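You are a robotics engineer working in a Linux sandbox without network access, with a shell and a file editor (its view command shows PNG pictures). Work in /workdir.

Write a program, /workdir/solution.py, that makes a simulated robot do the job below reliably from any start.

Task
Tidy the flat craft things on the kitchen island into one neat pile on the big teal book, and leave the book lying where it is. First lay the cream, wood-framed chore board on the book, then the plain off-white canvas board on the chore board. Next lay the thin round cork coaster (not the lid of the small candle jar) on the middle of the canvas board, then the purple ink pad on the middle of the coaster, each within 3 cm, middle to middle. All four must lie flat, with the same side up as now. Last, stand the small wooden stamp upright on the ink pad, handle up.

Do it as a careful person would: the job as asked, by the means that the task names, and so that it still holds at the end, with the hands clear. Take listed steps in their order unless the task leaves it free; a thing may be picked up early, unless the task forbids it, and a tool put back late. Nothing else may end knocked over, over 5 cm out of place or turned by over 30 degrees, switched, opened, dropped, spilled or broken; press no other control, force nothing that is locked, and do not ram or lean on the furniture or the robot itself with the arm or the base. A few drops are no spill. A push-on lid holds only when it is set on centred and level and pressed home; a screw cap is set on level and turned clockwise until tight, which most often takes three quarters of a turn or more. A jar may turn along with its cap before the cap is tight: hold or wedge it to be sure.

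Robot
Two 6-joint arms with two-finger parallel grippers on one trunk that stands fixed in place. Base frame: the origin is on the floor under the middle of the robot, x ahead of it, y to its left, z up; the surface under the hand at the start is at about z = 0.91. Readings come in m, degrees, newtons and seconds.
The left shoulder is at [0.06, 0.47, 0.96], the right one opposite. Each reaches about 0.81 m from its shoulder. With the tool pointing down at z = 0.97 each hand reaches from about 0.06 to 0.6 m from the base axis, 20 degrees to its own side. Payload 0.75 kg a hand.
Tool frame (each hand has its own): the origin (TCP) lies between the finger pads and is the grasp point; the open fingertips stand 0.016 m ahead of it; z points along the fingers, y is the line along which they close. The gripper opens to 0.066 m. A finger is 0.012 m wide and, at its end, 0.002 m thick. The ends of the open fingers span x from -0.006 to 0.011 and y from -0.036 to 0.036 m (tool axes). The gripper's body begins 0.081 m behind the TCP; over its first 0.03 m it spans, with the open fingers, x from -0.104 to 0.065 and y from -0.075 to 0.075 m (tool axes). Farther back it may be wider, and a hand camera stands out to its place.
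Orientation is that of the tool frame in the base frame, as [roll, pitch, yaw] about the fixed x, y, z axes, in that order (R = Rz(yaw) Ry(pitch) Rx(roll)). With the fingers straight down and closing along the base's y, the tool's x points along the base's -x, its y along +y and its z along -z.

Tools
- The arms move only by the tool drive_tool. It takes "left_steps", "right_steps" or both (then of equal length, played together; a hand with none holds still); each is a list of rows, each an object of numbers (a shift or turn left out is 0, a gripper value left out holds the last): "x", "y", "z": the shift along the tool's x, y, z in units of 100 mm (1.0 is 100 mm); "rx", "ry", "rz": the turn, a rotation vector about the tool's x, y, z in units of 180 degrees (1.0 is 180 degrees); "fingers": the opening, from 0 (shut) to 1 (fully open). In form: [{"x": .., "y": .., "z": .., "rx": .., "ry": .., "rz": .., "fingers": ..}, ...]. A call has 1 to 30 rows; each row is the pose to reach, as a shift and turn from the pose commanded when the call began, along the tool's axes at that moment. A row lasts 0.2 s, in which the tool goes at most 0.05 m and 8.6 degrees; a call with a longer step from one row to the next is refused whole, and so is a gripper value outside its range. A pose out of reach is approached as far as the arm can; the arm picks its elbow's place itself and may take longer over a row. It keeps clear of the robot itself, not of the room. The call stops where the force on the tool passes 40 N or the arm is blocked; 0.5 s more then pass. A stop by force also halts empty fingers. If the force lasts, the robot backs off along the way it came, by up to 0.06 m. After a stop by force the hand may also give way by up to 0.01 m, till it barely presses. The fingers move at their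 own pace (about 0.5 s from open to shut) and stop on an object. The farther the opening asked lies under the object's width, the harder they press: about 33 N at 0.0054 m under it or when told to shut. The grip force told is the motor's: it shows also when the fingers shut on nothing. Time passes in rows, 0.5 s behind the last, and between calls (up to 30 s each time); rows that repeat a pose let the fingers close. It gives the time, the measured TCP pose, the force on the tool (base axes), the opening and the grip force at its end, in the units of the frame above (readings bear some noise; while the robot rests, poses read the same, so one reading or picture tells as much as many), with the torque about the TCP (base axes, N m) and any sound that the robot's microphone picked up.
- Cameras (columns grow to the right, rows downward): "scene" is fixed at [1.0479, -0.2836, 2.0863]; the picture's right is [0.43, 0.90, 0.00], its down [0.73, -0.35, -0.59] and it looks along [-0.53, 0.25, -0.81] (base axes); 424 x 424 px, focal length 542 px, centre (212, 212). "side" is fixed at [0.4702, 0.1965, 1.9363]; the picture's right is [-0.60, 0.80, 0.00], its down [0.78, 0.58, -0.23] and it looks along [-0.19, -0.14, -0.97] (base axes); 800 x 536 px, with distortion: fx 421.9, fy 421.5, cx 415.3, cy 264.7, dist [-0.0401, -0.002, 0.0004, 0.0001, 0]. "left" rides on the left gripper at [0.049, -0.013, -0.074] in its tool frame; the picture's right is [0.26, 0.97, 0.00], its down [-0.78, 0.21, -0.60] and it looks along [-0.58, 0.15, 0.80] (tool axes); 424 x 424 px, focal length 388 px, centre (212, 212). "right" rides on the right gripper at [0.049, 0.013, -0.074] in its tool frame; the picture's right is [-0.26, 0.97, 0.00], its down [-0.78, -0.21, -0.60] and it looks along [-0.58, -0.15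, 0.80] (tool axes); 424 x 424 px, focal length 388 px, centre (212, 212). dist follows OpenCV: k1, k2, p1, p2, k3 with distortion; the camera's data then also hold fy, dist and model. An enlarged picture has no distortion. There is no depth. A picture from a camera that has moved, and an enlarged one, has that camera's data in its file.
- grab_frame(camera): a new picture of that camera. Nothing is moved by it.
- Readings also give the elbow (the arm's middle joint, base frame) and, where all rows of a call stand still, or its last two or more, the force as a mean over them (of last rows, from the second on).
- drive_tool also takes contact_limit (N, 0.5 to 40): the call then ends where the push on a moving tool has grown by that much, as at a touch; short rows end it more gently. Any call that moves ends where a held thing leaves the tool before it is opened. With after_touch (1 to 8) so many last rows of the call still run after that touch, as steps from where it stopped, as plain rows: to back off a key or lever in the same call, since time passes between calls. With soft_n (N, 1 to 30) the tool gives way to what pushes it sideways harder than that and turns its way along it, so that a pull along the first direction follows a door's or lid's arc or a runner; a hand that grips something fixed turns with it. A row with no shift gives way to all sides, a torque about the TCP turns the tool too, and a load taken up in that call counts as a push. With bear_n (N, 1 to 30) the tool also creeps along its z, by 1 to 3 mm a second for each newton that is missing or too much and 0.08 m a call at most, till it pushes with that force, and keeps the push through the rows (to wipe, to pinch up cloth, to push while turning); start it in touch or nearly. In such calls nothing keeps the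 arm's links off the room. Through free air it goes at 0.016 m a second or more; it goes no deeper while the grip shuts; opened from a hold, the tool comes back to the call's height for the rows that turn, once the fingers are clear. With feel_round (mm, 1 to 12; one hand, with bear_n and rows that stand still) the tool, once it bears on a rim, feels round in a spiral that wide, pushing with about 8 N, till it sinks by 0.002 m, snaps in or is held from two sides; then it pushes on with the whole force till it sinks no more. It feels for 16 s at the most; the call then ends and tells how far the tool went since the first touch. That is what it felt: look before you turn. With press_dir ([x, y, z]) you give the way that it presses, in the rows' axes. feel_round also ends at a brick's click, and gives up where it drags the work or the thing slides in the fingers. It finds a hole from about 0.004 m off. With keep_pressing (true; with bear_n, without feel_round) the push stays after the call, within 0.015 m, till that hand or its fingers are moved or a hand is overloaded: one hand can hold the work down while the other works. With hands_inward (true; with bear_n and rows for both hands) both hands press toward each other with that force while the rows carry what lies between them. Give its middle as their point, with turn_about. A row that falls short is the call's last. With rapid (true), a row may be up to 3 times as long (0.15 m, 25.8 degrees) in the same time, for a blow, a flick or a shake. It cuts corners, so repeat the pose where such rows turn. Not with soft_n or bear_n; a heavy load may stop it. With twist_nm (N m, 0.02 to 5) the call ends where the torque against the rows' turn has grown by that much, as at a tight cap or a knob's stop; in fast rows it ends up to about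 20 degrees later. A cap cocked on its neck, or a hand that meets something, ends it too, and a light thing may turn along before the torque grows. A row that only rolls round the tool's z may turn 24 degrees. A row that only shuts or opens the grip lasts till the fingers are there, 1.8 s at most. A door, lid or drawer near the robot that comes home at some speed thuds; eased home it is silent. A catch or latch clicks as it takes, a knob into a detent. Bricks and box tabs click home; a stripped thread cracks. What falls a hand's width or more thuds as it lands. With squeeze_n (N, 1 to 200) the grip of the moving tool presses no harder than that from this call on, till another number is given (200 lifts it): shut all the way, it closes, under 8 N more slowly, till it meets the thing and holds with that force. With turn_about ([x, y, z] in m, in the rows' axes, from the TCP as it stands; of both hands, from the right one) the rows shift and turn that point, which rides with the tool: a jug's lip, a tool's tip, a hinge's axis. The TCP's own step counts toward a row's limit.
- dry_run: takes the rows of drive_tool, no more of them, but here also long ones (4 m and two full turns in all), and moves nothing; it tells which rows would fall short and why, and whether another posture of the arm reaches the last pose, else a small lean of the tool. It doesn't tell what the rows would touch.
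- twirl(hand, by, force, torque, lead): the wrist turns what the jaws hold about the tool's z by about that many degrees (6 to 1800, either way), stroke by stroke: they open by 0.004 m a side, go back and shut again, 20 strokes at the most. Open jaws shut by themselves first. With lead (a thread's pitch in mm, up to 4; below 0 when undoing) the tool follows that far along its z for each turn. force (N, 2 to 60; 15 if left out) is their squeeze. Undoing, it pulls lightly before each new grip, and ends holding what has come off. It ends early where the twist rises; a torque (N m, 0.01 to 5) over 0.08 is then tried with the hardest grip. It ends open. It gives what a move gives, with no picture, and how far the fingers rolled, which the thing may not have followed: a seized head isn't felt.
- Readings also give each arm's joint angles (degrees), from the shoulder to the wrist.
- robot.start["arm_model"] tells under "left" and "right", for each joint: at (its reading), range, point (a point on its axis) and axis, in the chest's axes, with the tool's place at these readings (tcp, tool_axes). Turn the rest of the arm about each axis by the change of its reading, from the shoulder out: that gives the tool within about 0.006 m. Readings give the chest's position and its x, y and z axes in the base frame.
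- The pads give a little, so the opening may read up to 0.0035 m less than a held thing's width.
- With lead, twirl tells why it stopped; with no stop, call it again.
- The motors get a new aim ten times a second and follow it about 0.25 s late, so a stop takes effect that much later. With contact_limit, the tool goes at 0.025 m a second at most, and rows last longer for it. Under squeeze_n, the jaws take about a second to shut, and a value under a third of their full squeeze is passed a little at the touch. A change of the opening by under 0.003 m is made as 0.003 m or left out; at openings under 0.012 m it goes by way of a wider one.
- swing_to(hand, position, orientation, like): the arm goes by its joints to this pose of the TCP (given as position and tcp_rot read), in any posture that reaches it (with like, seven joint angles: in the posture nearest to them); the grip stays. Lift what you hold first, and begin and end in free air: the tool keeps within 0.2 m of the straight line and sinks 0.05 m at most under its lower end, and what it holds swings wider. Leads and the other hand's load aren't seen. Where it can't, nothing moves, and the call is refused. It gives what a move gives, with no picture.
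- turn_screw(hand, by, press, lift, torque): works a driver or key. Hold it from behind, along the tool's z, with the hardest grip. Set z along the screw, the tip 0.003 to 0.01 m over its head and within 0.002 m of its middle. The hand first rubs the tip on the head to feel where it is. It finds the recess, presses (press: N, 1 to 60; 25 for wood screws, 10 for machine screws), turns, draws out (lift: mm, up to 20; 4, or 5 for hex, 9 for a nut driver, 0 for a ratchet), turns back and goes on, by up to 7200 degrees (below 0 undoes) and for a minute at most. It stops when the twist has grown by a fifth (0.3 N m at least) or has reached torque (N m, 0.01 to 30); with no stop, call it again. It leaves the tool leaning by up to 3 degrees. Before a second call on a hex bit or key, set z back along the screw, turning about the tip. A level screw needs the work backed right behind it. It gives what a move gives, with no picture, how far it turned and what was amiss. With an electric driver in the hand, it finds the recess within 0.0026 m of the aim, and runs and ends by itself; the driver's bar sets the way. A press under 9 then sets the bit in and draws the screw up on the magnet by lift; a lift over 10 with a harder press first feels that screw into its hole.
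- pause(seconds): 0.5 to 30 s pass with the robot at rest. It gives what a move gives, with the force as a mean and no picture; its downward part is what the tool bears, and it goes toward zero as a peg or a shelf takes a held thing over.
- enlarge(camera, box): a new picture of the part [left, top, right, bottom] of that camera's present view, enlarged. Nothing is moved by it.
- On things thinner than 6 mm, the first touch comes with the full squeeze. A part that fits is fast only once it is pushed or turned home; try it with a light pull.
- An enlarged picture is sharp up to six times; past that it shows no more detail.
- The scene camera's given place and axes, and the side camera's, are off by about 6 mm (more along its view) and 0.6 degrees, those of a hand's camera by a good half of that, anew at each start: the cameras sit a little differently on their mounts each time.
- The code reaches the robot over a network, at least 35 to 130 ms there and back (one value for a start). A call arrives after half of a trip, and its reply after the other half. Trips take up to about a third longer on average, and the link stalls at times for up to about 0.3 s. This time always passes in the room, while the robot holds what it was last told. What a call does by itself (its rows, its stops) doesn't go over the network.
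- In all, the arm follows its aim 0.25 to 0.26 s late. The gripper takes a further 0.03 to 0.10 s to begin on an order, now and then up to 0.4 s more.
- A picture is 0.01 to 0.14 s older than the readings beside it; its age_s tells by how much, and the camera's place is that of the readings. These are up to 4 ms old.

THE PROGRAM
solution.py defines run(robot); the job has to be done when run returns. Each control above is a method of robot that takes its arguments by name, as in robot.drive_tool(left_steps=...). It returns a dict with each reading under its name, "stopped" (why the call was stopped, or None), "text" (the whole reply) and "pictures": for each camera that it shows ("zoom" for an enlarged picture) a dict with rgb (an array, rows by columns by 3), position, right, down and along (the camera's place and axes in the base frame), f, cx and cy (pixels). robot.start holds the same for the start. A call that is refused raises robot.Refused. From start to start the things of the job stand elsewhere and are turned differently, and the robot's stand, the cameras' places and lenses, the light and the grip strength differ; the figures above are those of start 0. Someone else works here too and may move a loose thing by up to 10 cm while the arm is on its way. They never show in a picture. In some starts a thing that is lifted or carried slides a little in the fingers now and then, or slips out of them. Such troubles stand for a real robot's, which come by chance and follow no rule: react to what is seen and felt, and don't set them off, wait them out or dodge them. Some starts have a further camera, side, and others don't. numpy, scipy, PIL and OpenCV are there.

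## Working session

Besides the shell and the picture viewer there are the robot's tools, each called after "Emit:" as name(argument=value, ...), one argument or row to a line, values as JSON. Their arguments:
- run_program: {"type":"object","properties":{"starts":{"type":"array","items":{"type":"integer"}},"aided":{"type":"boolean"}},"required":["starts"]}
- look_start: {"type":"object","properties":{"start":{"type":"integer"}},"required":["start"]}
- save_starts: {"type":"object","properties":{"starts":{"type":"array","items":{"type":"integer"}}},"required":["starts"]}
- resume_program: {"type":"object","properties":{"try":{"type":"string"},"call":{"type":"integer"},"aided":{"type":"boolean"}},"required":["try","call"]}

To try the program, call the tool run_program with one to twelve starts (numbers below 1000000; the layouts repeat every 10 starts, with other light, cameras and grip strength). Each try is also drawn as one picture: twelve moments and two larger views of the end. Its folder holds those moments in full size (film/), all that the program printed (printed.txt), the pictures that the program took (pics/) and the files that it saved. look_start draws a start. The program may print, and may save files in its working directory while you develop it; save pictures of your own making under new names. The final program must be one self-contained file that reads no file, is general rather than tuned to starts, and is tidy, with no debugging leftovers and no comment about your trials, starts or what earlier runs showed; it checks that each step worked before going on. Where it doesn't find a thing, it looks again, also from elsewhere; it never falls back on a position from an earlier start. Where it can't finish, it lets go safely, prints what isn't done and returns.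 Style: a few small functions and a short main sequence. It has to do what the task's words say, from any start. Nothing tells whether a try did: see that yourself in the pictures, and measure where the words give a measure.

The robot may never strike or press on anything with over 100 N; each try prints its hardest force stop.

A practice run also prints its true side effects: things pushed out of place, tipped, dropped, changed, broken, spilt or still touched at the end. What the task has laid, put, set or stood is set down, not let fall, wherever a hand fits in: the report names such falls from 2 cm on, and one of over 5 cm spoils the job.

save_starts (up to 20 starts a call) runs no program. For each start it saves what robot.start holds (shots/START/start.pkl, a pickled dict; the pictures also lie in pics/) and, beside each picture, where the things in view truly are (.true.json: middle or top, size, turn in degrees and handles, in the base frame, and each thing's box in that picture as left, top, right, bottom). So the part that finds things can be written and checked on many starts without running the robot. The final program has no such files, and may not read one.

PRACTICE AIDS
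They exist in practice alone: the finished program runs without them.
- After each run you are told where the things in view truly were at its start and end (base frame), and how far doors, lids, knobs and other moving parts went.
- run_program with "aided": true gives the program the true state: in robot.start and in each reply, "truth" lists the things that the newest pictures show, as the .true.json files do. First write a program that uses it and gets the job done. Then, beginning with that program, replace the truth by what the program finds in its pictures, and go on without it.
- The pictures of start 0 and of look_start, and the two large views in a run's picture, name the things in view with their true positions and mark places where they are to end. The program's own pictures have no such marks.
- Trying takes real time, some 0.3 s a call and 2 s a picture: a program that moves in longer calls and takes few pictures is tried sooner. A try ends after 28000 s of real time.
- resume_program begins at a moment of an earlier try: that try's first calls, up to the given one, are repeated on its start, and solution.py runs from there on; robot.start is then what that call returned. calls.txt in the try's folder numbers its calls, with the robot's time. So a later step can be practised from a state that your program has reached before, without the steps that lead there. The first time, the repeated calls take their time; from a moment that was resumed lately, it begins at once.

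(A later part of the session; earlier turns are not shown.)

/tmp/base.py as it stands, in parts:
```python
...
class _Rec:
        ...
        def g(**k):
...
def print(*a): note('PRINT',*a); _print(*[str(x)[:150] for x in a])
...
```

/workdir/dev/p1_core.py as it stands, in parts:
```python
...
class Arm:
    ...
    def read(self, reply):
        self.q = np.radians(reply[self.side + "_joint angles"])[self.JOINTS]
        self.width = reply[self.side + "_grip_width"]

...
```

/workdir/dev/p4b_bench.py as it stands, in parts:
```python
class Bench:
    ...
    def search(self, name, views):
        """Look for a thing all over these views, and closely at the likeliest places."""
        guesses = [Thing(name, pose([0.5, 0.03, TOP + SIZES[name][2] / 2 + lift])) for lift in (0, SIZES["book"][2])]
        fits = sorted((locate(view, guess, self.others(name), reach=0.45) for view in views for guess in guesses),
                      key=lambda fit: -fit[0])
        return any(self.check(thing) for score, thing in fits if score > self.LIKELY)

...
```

Emit:
run_program(
  starts=[60,61,62,63,64,65,66,67,68,69,72,75],
  aided=true,
)

```text
start 60: the program ran to its end; ended at 337 s after 353 calls; force stops 0; side effects: none; picture: runs/020_start60/film.png
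truly, at the start (base frame, m): chore board middle [0.344, 0.251, 0.913], turned 88.0 degrees; first atlas book middle [0.415, 0.08, 0.924], turned -179.0 degrees; canvas board middle [0.39, -0.131, 0.912], turned 162.0 degrees; cork coaster middle [0.324, -0.317, 0.913], turned -85.0 degrees; ink pad middle [0.624, 0.292, 0.916], turned 5.0 degrees; chore stamp middle [0.629, 0.12, 0.939], turned -140.0 degrees; cork candle lid middle [0.58, -0.265, 0.968], turned 90.0 degrees; cedar candle middle [0.58, -0.265, 0.935], turned 115.0 degrees
truly, at the end (base frame, m): chore board middle [0.419, 0.082, 0.941], turned 89.0 degrees; first atlas book middle [0.415, 0.08, 0.924], turned 144.0 degrees; canvas board middle [0.415, 0.077, 0.946], turned 179.0 degrees; cork coaster middle [0.419, 0.076, 0.951], turned -58.0 degrees; ink pad middle [0.421, 0.075, 0.96], turned 0.0 degrees; chore stamp middle [0.419, 0.079, 0.995], turned -140.0 degrees; hobnail glass middle [0.45, -0.59, 0.804], turned 90.0 degrees
truly, parts that move: thermometer power key slides from 0 (shut) to 2 (open) mm: -0 at the start, -0 to -0 on the way, -0 at the end
The pile stands.

start 61: the program ran to its end; ended at 342 s after 351 calls; force stops 0; side effects: none; picture: runs/020_start61/film.png
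truly, at the start (base frame, m): chore board middle [0.385, 0.262, 0.913], turned 135.0 degrees; first atlas book middle [0.415, 0.03, 0.924], turned -179.0 degrees; canvas board middle [0.384, -0.171, 0.912], turned -179.0 degrees; cork coaster middle [0.45, -0.356, 0.913], turned -31.0 degrees; ink pad middle [0.638, 0.266, 0.916], turned 18.0 degrees; chore stamp middle [0.578, 0.188, 0.939], turned 69.0 degrees; cork candle lid middle [0.58, -0.315, 0.968], turned 90.0 degrees; cedar candle middle [0.58, -0.315, 0.935], turned 115.0 degrees
truly, at the end (base frame, m): chore board middle [0.42, 0.031, 0.941], turned 87.0 degrees; first atlas book middle [0.415, 0.03, 0.924], turned -134.0 degrees; canvas board middle [0.418, 0.032, 0.946], turned -180.0 degrees; cork coaster middle [0.42, 0.034, 0.951], turned -22.0 degrees; ink pad middle [0.422, 0.034, 0.96], turned 0.0 degrees; chore stamp middle [0.426, 0.033, 0.995], turned 68.0 degrees; cork candle lid middle [0.58, -0.315, 0.968], turned 90.0 degrees; cedar candle middle [0.58, -0.315, 0.935], turned 115.0 degrees
truly, parts that move: thermometer power key slides from 0 (shut) to 2 (open) mm: -0 at the start, -0 to -0 on the way, -0 at the end
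Looking again: the chore board has moved.
The pile stands.

start 62: the program ran to its end; ended at 345 s after 353 calls; force stops 0; side effects: none; picture: runs/020_start62/film.png
truly, at the start (base frame, m): chore board middle [0.364, 0.285, 0.913], turned 3.0 degrees; first atlas book middle [0.415, 0.08, 0.924], turned -179.0 degrees; canvas board middle [0.342, -0.104, 0.912], turned -4.0 degrees; cork coaster middle [0.384, -0.301, 0.913], turned 79.0 degrees; ink pad middle [0.613, 0.3, 0.916], turned 93.0 degrees; chore stamp middle [0.609, 0.207, 0.939], turned 14.0 degrees; cork candle lid middle [0.58, -0.265, 0.968], turned 90.0 degrees; cedar candle middle [0.58, -0.265, 0.935], turned 115.0 degrees
truly, at the end (base frame, m): chore board middle [0.415, 0.085, 0.941], turned -96.0 degrees; first atlas book middle [0.415, 0.08, 0.924], turned -95.0 degrees; canvas board middle [0.415, 0.084, 0.946], turned 1.0 degrees; cork coaster middle [0.417, 0.084, 0.951], turned 126.0 degrees; ink pad middle [0.417, 0.085, 0.96], turned 90.0 degrees; chore stamp middle [0.42, 0.083, 0.995], turned 11.0 degrees; hobnail glass middle [0.45, -0.59, 0.804], turned 90.0 degrees
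The pile stands.

start 63: the program ran to its end; ended at 380 s after 365 calls; force stops 0; side effects: none; picture: runs/020_start63/film.png
truly, at the start (base frame, m): chore board middle [0.407, 0.263, 0.913], turned 74.0 degrees; first atlas book middle [0.465, 0.03, 0.924], turned -179.0 degrees; canvas board middle [0.446, -0.152, 0.912], turned -2.0 degrees; cork coaster middle [0.382, -0.343, 0.913], turned -135.0 degrees; ink pad middle [0.579, 0.233, 0.916], turned 91.0 degrees; chore stamp middle [0.694, 0.081, 0.939], turned 142.0 degrees; gadget drawer middle [0.548, -0.029, 0.768], slid to 0.0 (shut 0.0, open 0.42)
truly, at the end (base frame, m): chore board middle [0.47, 0.03, 0.941], turned 88.0 degrees; first atlas book middle [0.465, 0.03, 0.924], turned -180.0 degrees; canvas board middle [0.465, 0.03, 0.946], turned 0.0 degrees; cork coaster middle [0.47, 0.031, 0.951], turned -107.0 degrees; ink pad middle [0.472, 0.03, 0.96], turned 90.0 degrees; chore stamp middle [0.475, 0.031, 0.995], turned 127.0 degrees
truly, parts that move: gadget drawer slides from 0 (shut) to 420 (open) mm: 0 at the start, 0 to 0 on the way, 0 at the end
The pile stands.

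start 64: the program ran to its end; ended at 329 s after 324 calls; force stops 0; side effects: none; picture: runs/020_start64/film.png
truly, at the start (base frame, m): chore board middle [0.338, 0.313, 0.913], turned 155.0 degrees; first atlas book middle [0.415, 0.08, 0.924], turned -179.0 degrees; canvas board middle [0.372, -0.139, 0.912], turned -158.0 degrees; cork coaster middle [0.371, -0.312, 0.913], turned -77.0 degrees; ink pad middle [0.624, 0.288, 0.916], turned 33.0 degrees; chore stamp middle [0.528, 0.281, 0.939], turned 67.0 degrees; cork candle lid middle [0.58, -0.265, 0.968], turned 90.0 degrees; cedar candle middle [0.58, -0.265, 0.935], turned 115.0 degrees; hobnail glass middle [0.45, -0.59, 0.804], turned 90.0 degrees
truly, at the end (base frame, m): chore board middle [0.412, 0.075, 0.941], turned 90.0 degrees; first atlas book middle [0.415, 0.08, 0.924], turned 74.0 degrees; canvas board middle [0.408, 0.074, 0.946], turned 180.0 degrees; cork coaster middle [0.413, 0.075, 0.951], turned -49.0 degrees; ink pad middle [0.413, 0.077, 0.96], turned 0.0 degrees; chore stamp middle [0.414, 0.078, 0.995], turned 68.0 degrees
Looking again: the chore board has moved.
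The pile stands.

start 65: the program ran to its end; ended at 340 s after 347 calls; force stops 0; side effects: none; picture: runs/020_start65/film.png
truly, at the start (base frame, m): chore board middle [0.351, 0.315, 0.913], turned 163.0 degrees; first atlas book middle [0.415, 0.08, 0.924], turned -179.0 degrees; canvas board middle [0.402, -0.129, 0.912], turned -6.0 degrees; cork coaster middle [0.313, -0.296, 0.913], turned -3.0 degrees; ink pad middle [0.537, 0.316, 0.916], turned -13.0 degrees; chore stamp middle [0.642, 0.184, 0.939], turned 97.0 degrees; cork candle lid middle [0.58, -0.265, 0.968], turned 90.0 degrees; cedar candle middle [0.58, -0.265, 0.935], turned 115.0 degrees
truly, at the end (base frame, m): chore board middle [0.413, 0.084, 0.941], turned 89.0 degrees; first atlas book middle [0.415, 0.08, 0.924], turned -77.0 degrees; canvas board middle [0.412, 0.083, 0.946], turned 1.0 degrees; cork coaster middle [0.415, 0.083, 0.951], turned 22.0 degrees; ink pad middle [0.413, 0.082, 0.96], turned -1.0 degrees; chore stamp middle [0.414, 0.081, 0.995], turned 96.0 degrees; hobnail glass middle [0.45, -0.59, 0.804], turned 90.0 degrees
truly, parts that move: thermometer power key slides from 0 (shut) to 2 (open) mm: -0 at the start, -0 to -0 on the way, -0 at the end
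The pile stands.

start 66: the program ran to its end; ended at 361 s after 382 calls; force stops 0; side effects: none; picture: runs/020_start66/film.png
truly, at the start (base frame, m): chore board middle [0.379, 0.367, 0.913], turned 71.0 degrees; first atlas book middle [0.415, 0.13, 0.924], turned -179.0 degrees; canvas board middle [0.372, -0.069, 0.912], turned -179.0 degrees; cork coaster middle [0.452, -0.271, 0.915], turned -84.0 degrees; ink pad middle [0.615, 0.365, 0.916], turned 18.0 degrees; chore stamp middle [0.598, 0.171, 0.939], turned 19.0 degrees; hobnail glass middle [0.45, -0.54, 0.804], turned 90.0 degrees; cork candle lid middle [0.58, -0.215, 0.968], turned 90.0 degrees; cedar candle middle [0.58, -0.215, 0.935], turned 115.0 degrees
truly, at the end (base frame, m): chore board middle [0.407, 0.132, 0.941], turned 88.0 degrees; first atlas book middle [0.415, 0.13, 0.924], turned -20.0 degrees; canvas board middle [0.41, 0.131, 0.946], turned 178.0 degrees; cork coaster middle [0.409, 0.13, 0.951], turned -82.0 degrees; ink pad middle [0.41, 0.13, 0.96], turned 1.0 degrees; chore stamp middle [0.409, 0.13, 0.995], turned 19.0 degrees; hobnail glass middle [0.45, -0.54, 0.804], turned 90.0 degrees
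truly, parts that move: thermometer power key slides from 0 (shut) to 2 (open) mm: -0 at the start, -0 to -0 on the way, -0 at the end
The pile stands.

start 67: the program ran to its end; ended at 362 s after 351 calls; force stops 0; side effects: none; picture: runs/020_start67/film.png
truly, at the start (base frame, m): chore board middle [0.418, 0.318, 0.913], turned 128.0 degrees; first atlas book middle [0.465, 0.08, 0.924], turned -179.0 degrees; canvas board middle [0.419, -0.124, 0.912], turned 168.0 degrees; cork coaster middle [0.423, -0.301, 0.913], turned 98.0 degrees; ink pad middle [0.611, 0.287, 0.916], turned 130.0 degrees; chore stamp middle [0.705, 0.272, 0.939], turned 140.0 degrees; cork candle lid middle [0.63, -0.265, 0.968], turned 90.0 degrees; cedar candle middle [0.63, -0.265, 0.935], turned 115.0 degrees; gadget drawer middle [0.548, 0.021, 0.768], slid to 0.0 (shut 0.0, open 0.42)
truly, at the end (base frame, m): chore board middle [0.474, 0.076, 0.941], turned 89.0 degrees; first atlas book middle [0.465, 0.08, 0.924], turned 146.0 degrees; canvas board middle [0.475, 0.078, 0.946], turned -179.0 degrees; cork coaster middle [0.476, 0.078, 0.951], turned 97.0 degrees; ink pad middle [0.477, 0.077, 0.96], turned 90.0 degrees; chore stamp middle [0.474, 0.079, 0.995], turned 140.0 degrees
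truly, parts that move: gadget drawer slides from 0 (shut) to 420 (open) mm: 0 at the start, 0 to 0 on the way, 0 at the end; thermometer power key slides from 0 (shut) to 2 (open) mm: -0 at the start, -0 to -0 on the way, -0 at the end
The pile stands.

start 68: the program ran to its end; ended at 350 s after 368 calls; force stops 0; side effects: none; picture: runs/020_start68/film.png
truly, at the start (base frame, m): chore board middle [0.418, 0.302, 0.913], turned -29.0 degrees; first atlas book middle [0.415, 0.08, 0.924], turned -179.0 degrees; canvas board middle [0.372, -0.107, 0.912], turned 180.0 degrees; cork coaster middle [0.419, -0.309, 0.913], turned 84.0 degrees; ink pad middle [0.619, 0.329, 0.916], turned -38.0 degrees; chore stamp middle [0.575, 0.242, 0.939], turned 96.0 degrees; cork candle lid middle [0.58, -0.265, 0.968], turned 90.0 degrees; cedar candle middle [0.58, -0.265, 0.935], turned 115.0 degrees; hobnail glass middle [0.45, -0.59, 0.804], turned 90.0 degrees
truly, at the end (base frame, m): chore board middle [0.417, 0.08, 0.941], turned -90.0 degrees; first atlas book middle [0.415, 0.08, 0.924], turned 142.0 degrees; canvas board middle [0.416, 0.079, 0.946], turned -178.0 degrees; cork coaster middle [0.419, 0.08, 0.951], turned 127.0 degrees; ink pad middle [0.418, 0.079, 0.96], turned 0.0 degrees; chore stamp middle [0.417, 0.078, 0.995], turned 96.0 degrees; hobnail glass middle [0.45, -0.59, 0.804], turned 90.0 degrees
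truly, parts that move: thermometer power key slides from 0 (shut) to 2 (open) mm: -0 at the start, -0 to -0 on the way, -0 at the end
Looking again: the canvas board has moved.
The pile stands.

start 69: the program ran to its end; ended at 343 s after 345 calls; force stops 0; side effects: none; picture: runs/020_start69/film.png
truly, at the start (base frame, m): chore board middle [0.404, 0.263, 0.913], turned -106.0 degrees; first atlas book middle [0.415, 0.03, 0.924], turned -179.0 degrees; canvas board middle [0.39, -0.19, 0.912], turned 90.0 degrees; cork coaster middle [0.448, -0.356, 0.913], turned 84.0 degrees; ink pad middle [0.662, 0.242, 0.916], turned -154.0 degrees; chore stamp middle [0.624, 0.113, 0.939], turned 41.0 degrees; cork candle lid middle [0.58, -0.315, 0.968], turned 90.0 degrees; cedar candle middle [0.58, -0.315, 0.935], turned 115.0 degrees
truly, at the end (base frame, m): chore board middle [0.422, 0.031, 0.941], turned -90.0 degrees; first atlas book middle [0.415, 0.03, 0.924], turned 171.0 degrees; canvas board middle [0.425, 0.027, 0.946], turned 178.0 degrees; cork coaster middle [0.427, 0.029, 0.951], turned 107.0 degrees; ink pad middle [0.427, 0.028, 0.96], turned 180.0 degrees; chore stamp middle [0.428, 0.028, 0.995], turned 41.0 degrees; cork candle lid middle [0.58, -0.315, 0.968], turned 90.0 degrees; cedar candle middle [0.58, -0.315, 0.935], turned 115.0 degrees
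truly, parts that move: thermometer power key slides from 0 (shut) to 2 (open) mm: -0 at the start, -0 to -0 on the way, -0 at the end
The pile stands.

start 72: the program ran to its end; ended at 329 s after 316 calls; force stops 0; side effects: none; picture: runs/020_start72/film.png
truly, at the start (base frame, m): chore board middle [0.364, 0.285, 0.913], turned 3.0 degrees; first atlas book middle [0.415, 0.08, 0.924], turned -179.0 degrees; canvas board middle [0.342, -0.104, 0.912], turned -4.0 degrees; cork coaster middle [0.384, -0.301, 0.913], turned 79.0 degrees; ink pad middle [0.613, 0.3, 0.916], turned 93.0 degrees; chore stamp middle [0.609, 0.207, 0.939], turned 14.0 degrees; cork candle lid middle [0.58, -0.265, 0.968], turned 90.0 degrees; cedar candle middle [0.58, -0.265, 0.935], turned 115.0 degrees
truly, at the end (base frame, m): chore board middle [0.416, 0.084, 0.941], turned -92.0 degrees; first atlas book middle [0.415, 0.08, 0.924], turned -99.0 degrees; canvas board middle [0.412, 0.084, 0.946], turned 2.0 degrees; cork coaster middle [0.417, 0.084, 0.951], turned 123.0 degrees; ink pad middle [0.419, 0.082, 0.96], turned 91.0 degrees; chore stamp middle [0.423, 0.082, 0.995], turned 11.0 degrees; hobnail glass middle [0.45, -0.59, 0.804], turned 90.0 degrees
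The pile stands.

start 75: the program ran to its end; ended at 363 s after 354 calls; force stops 0; side effects: none; picture: runs/020_start75/film.png
truly, at the start (base frame, m): chore board middle [0.351, 0.315, 0.913], turned 163.0 degrees; first atlas book middle [0.415, 0.08, 0.924], turned -179.0 degrees; canvas board middle [0.402, -0.129, 0.912], turned -6.0 degrees; cork coaster middle [0.313, -0.296, 0.913], turned -3.0 degrees; ink pad middle [0.537, 0.316, 0.916], turned -13.0 degrees; chore stamp middle [0.642, 0.184, 0.939], turned 97.0 degrees; cork candle lid middle [0.58, -0.265, 0.968], turned 90.0 degrees; cedar candle middle [0.58, -0.265, 0.935], turned 115.0 degrees; hobnail glass middle [0.45, -0.59, 0.804], turned 90.0 degrees
truly, at the end (base frame, m): chore board middle [0.415, 0.086, 0.941], turned 88.0 degrees; first atlas book middle [0.415, 0.08, 0.924], turned -88.0 degrees; canvas board middle [0.415, 0.084, 0.946], turned -1.0 degrees; cork coaster middle [0.417, 0.084, 0.951], turned 37.0 degrees; ink pad middle [0.414, 0.084, 0.96], turned 0.0 degrees; chore stamp middle [0.413, 0.083, 0.995], turned 97.0 degrees; hobnail glass middle [0.45, -0.59, 0.804], turned 90.0 degrees
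truly, parts that move: thermometer power key slides from 0 (shut) to 2 (open) mm: -0 at the start, -0 to -0 on the way, -0 at the end
Looking again: the chore board has moved.
The pile stands.
```

```bash
cd /workdir; cat > dev/scan.py <<'E'
import sys,re,collections,numpy as np
for d in sys.argv[1:]:
    L=open(d+'/notes.txt').read().splitlines(); moves=[]; out=[]; fmax=0
    for l in L:
        w=l.split()
        if len(w)>2 and w[1] in('Push','Drag','CARRY'): moves.append(w[1][0]+':'+w[2][:3])
        m=re.search(r'(check|glance \w+( held)?) ([a-z ]+?) (-?[\d.]+) \[',l)
        if m:
            s=float(m[4]); g=re.search(r'vs guess (\[.*?\]) (-?\d+)',l); t=re.search(r'vs truth (\[.*?\]) (-?\d+)',l)
            if g and (np.linalg.norm(eval(g[1]))>9 or abs(int(g[2]))>7 and m[3]not in('coaster',)) or (0.02<s<.22) or (t and s>.12 and np.linalg.norm(eval(t[1]))>13 and int(w[0][1:-1])>40) or 'tilt' in l.split('vs')[0]: out.append(re.sub(' +',' ',l))
        if re.search('STOPPED|SOUND|REFUSED|PRINT Look|Traceback',l): out.append(l)
        f=re.search(r' F (\[.*?\])',l)
        if f: fmax=max(fmax,np.linalg.norm(eval(f[1])))
    print(d[-11:],' '.join(moves),'Fmax %.0f'%fmax,[l for l in L if 'speckles' in l and min(eval(l[l.rindex('['):]))<30],L[-1])
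    for l in out: print('      ',l[:150])
E
python3 dev/scan.py runs/020_*
```

```text
020_start60 P:cho C:cho D:cho P:can C:can P:can P:coa C:coa C:ink C:sta Fmax 26 [] [353] real 819 cpu 36
       [249] glance scene held coaster 0.66 [0.417, 0.083, 0.987] 30 tilt 25 vs guess [0, 0, -1] 0 vs truth [-6, 2, -1] 0 tilt 26
       [321] glance hand stamp 0.47 [0.623, 0.124, 0.939] 29 vs guess [-3, 1, 0] -12 vs truth [-6, 4, 0] -11 tilt 0
020_start61 D:cho D:cho C:cho D:cho P:can C:can P:can P:coa C:coa C:ink C:sta Fmax 34 [] [351] real 860 cpu 38
       [54] glance scene chore board 0.68 [0.401, 0.245, 0.913] 44 vs guess [21, -13, 0] -1 vs truth [-10, -1, 0] 0 tilt 0
       [54] PRINT Looking again: the chore board has moved.
       [71] glance scene chore board 0.61 [0.335, 0.249, 0.913] 45 vs guess [14, -2, 0] 1 vs truth [-4, -5, 0] 0 tilt 0
       [129] glance scene chore board 0.44 [0.406, 0.03, 0.941] -3 vs guess [-11, 2, 0] -2 vs truth [-5, -3, 0] 0 tilt 0
       [251] glance scene held coaster 0.64 [0.418, 0.034, 0.988] 15 tilt 26 vs guess [-1, 2, 0] 0 vs truth [-4, -2, 0] 0 tilt 26
020_start62 P:cho C:cho D:cho P:can C:can P:can P:coa C:coa C:ink C:sta Fmax 26 [] [353] real 824 cpu 37
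       [257] glance scene held coaster 0.71 [0.416, 0.092, 0.993] 45 tilt 25 vs guess [-2, 1, 1] 0 vs truth [1, 1, 1] 0 tilt 26
       [325] glance hand stamp 0.56 [0.608, 0.208, 0.939] 9 vs guess [-1, 1, 0] -10 vs truth [-1, 1, 0] -5 tilt 0
020_start63 P:cho P:cho C:cho P:cho P:can C:can P:can P:coa C:coa C:ink C:sta Fmax 28 [] [365] real 842 cpu 40
       [59] glance scene chore board 0.59 [0.388, 0.226, 0.913] -15 vs guess [11, -4, 0] 1 vs truth [-1, 0, 0] 0 tilt 0
       [61] glance scene chore board 0.63 [0.387, 0.226, 0.913] -15 vs guess [10, -4, 0] 0 vs truth [-2, 0, 0] 0 tilt 0
       [262] glance scene held coaster 0.6 [0.472, 0.031, 0.988] 30 tilt 26 vs guess [3, -4, 0] 0 vs truth [-2, 1, -2] 0 tilt 26
       [320] check coaster 0.19 [0.466, 0.031, 0.951] 30 vs truth [-4, 0, 0] 0 tilt 0
       [334] glance hand stamp -0.12 [0.677, 0.085, 0.939] -62 vs guess [-14, 4, 0] -24 vs truth [-17, 4, 0] -24 tilt 0
020_start64 D:cho C:cho D:cho P:can C:can P:can P:coa C:coa C:ink C:sta Fmax 29 [] [324] real 775 cpu 36
       [89] glance scene book 0.57 [0.427, 0.085, 0.924] 0 vs guess [10, 0, 0] 0 vs truth [12, 5, 0] -1 tilt 90
       [112] glance scene chore board 0.51 [0.414, 0.079, 0.941] 0 vs guess [75, -4, 0] 1 vs truth [2, 4, 0] 0 tilt 0
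       [112] PRINT Looking again: the chore board has moved.
       [174] check chore board 0.21 [0.414, 0.079, 0.941] 0 vs truth [2, 4, 0] 0 tilt 0
       [175] check book 0.48 [0.428, 0.084, 0.924] 0 vs truth [13, 4, 0] -1 tilt 90
       [232] glance scene held coaster 0.65 [0.418, 0.082, 0.989] 30 tilt 26 vs guess [1, 0, 0] 0 vs truth [1, 4, 1] 0 tilt 26
020_start65 D:cho C:cho D:cho P:can C:can P:can P:coa C:coa C:ink C:sta Fmax 26 [] [347] real 834 cpu 33
       [59] glance scene chore board 0.59 [0.309, 0.296, 0.913] 84 vs guess [9, -2, 0] 11 vs truth [0, -2, 0] 1 tilt 0
       [254] glance scene held coaster 0.69 [0.42, 0.085, 0.987] 30 tilt 26 vs guess [2, 2, 0] 0 vs truth [2, -1, 1] 0 tilt 26
020_start66 D:cho P:cho C:cho D:cho P:can C:can P:can P:coa C:coa C:ink C:sta Fmax 24 [] [382] real 888 cpu 37
       [59] glance scene chore board 0.63 [0.332, 0.341, 0.913] -20 vs guess [9, 7, 0] -1 vs truth [-3, 0, 0] 0 tilt 0
       [138] glance scene chore board 0.32 [0.397, 0.134, 0.941] -2 vs guess [-11, 1, 0] -1 vs truth [-5, 2, 0] 0 tilt 0
       [213] check chore board 0.21 [0.402, 0.134, 0.941] -3 vs truth [-5, 2, 0] -1 tilt 0
       [275] glance scene held coaster 0.67 [0.411, 0.131, 0.983] 0 tilt 20 vs guess [2, -1, 0] 0 vs truth [-3, 0, 0] 0 tilt 20
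020_start67 P:cho C:cho D:cho P:can C:can P:can P:coa C:coa C:ink C:sta Fmax 27 [] [351] real 824 cpu 36
       [86] glance scene book 0.53 [0.472, 0.082, 0.924] 0 vs guess [13, 0, 0] 0 vs truth [7, 2, 0] -1 tilt 90
       [246] glance scene held coaster 0.69 [0.477, 0.08, 0.987] 0 tilt 25 vs guess [2, 0, -1] 0 vs truth [-2, 2, 1] 0 tilt 26
020_start68 P:cho C:cho D:cho P:can P:can C:can P:can P:coa C:coa C:ink C:sta Fmax 27 [] [368] real 847 cpu 39
       [59] glance scene chore board 0.55 [0.315, 0.332, 0.913] 61 vs guess [5, 22, 0] 0 vs truth [2, 6, 0] 0 tilt 0
       [132] glance scene canvas board 0.61 [0.396, -0.111, 0.912] 0 vs guess [20, -6, 0] 0 vs truth [-6, 7, 0] 0 tilt 0
       [135] glance scene canvas board 0.52 [0.468, -0.138, 0.912] 1 vs guess [92, -33, 0] 1 vs truth [5, 2, 0] 1 tilt 0
       [137] PRINT Looking again: the canvas board has moved.
       [270] glance scene held coaster 0.79 [0.426, 0.087, 0.986] 45 tilt 25 vs guess [3, 0, -1] 0 vs truth [2, 4, -1] 0 tilt 26
       [343] glance hand stamp 0.59 [0.579, 0.247, 0.939] 101 vs guess [0, -1, 0] 12 vs truth [4, 5, 0] 5 tilt 0
020_start69 D:cho C:cho D:cho P:can C:can P:can P:coa C:coa C:ink C:sta Fmax 31 [] [345] real 826 cpu 35
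       [59] glance scene chore board 0.67 [0.341, 0.229, 0.913] -16 vs guess [12, 4, 0] 0 vs truth [2, -5, 0] 0 tilt 0
       [85] glance scene book 0.5 [0.424, 0.028, 0.924] -1 vs guess [11, 0, 0] -1 vs truth [9, -2, 0] -2 tilt 90
       [196] glance scene canvas board 0.4 [0.421, 0.015, 0.946] 0 vs guess [0, -12, 0] 1 vs truth [-2, -5, 0] 0 tilt 0
       [244] glance scene held coaster 0.67 [0.429, 0.024, 0.988] 15 tilt 25 vs guess [0, 0, -1] 0 vs truth [-2, -4, -1] 0 tilt 26
       [313] glance hand stamp 0.43 [0.623, 0.108, 0.939] 27 vs guess [-2, 1, 0] -12 vs truth [-1, -5, 0] -14 tilt 0
020_start72 P:cho C:cho D:cho C:can P:can P:coa C:coa C:ink C:sta Fmax 19 [] [316] real 773 cpu 35
       [227] glance scene held coaster 0.59 [0.419, 0.092, 0.987] 45 tilt 26 vs guess [2, 2, -2] 0 vs truth [-1, 1, 0] 0 tilt 26
       [258] glance hand ink pad -0.08 [0.62, 0.297, 0.916] -74 vs guess [7, -3, 0] 14 vs truth [7, -3, 0] 13 tilt 0
       [280] check coaster 0.14 [0.415, 0.085, 0.951] 45 vs truth [-2, 1, 0] 0 tilt 0
020_start75 D:cho P:cho C:cho D:cho P:can C:can P:can P:coa C:coa C:ink C:sta Fmax 26 [] [354] real 868 cpu 37
       [54] glance scene chore board 0.77 [0.381, 0.31, 0.913] 73 vs guess [31, -2, 0] 0 vs truth [0, -2, 0] 1 tilt 0
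       [54] PRINT Looking again: the chore board has moved.
       [73] glance scene chore board 0.61 [0.3, 0.313, 0.913] 73 vs guess [0, 13, 0] 0 vs truth [-1, -3, 0] 0 tilt 0
       [255] glance scene held coaster 0.61 [0.42, 0.085, 0.989] 45 tilt 25 vs guess [0, -2, 1] 0 vs truth [1, -2, 1] 0 tilt 26
       [325] glance hand stamp 0.43 [0.638, 0.185, 0.939] -71 vs guess [-4, 2, 0] 8 vs truth [-4, 1, 0] 12 tilt 0
```

```bash
cd /workdir && cat build.sh && ./build.sh final && wc solution.py && python3 -m pyflakes solution.py; awk 'length>120{print FILENAME": "FNR": "length}' solution.py | head -50; ls runs | tail -5
```

```text
#!/bin/bash
# build.sh [final]
cd /workdir; P="dev/p1_core.py dev/p2_calib.py dev/p3_things.py dev/p4_see.py dev/p4b_bench.py dev/p5_plan.py dev/p6_act.py"
if [ "$1" = final ]; then cat $P | grep -vE '^\s*note(_[a-z]+)?\(' > solution.py; else cat $P dev/aid.py dev/aid2.py dev/wrap.py > solution.py; fi
python3 -m pyflakes solution.py 2>/dev/null | head; python3 -c "import solution"
 1290  7545 62013 solution.py
solution.py: 243: 131
solution.py: 280: 121
solution.py: 335: 125
solution.py: 357: 124
solution.py: 383: 126
solution.py: 452: 121
solution.py: 587: 128
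solution.py: 594: 123
solution.py: 637: 130
solution.py: 642: 123
solution.py: 791: 131
solution.py: 884: 121
solution.py: 892: 130
solution.py: 894: 133
solution.py: 901: 121
solution.py: 1015: 121
solution.py: 1028: 131
solution.py: 1032: 124
solution.py: 1033: 124
solution.py: 1041: 124
solution.py: 1048: 129
solution.py: 1049: 124
solution.py: 1057: 123
solution.py: 1078: 131
020_start67
020_start68
020_start69
020_start72
020_start75
python3.13: No module named pyflakes
```

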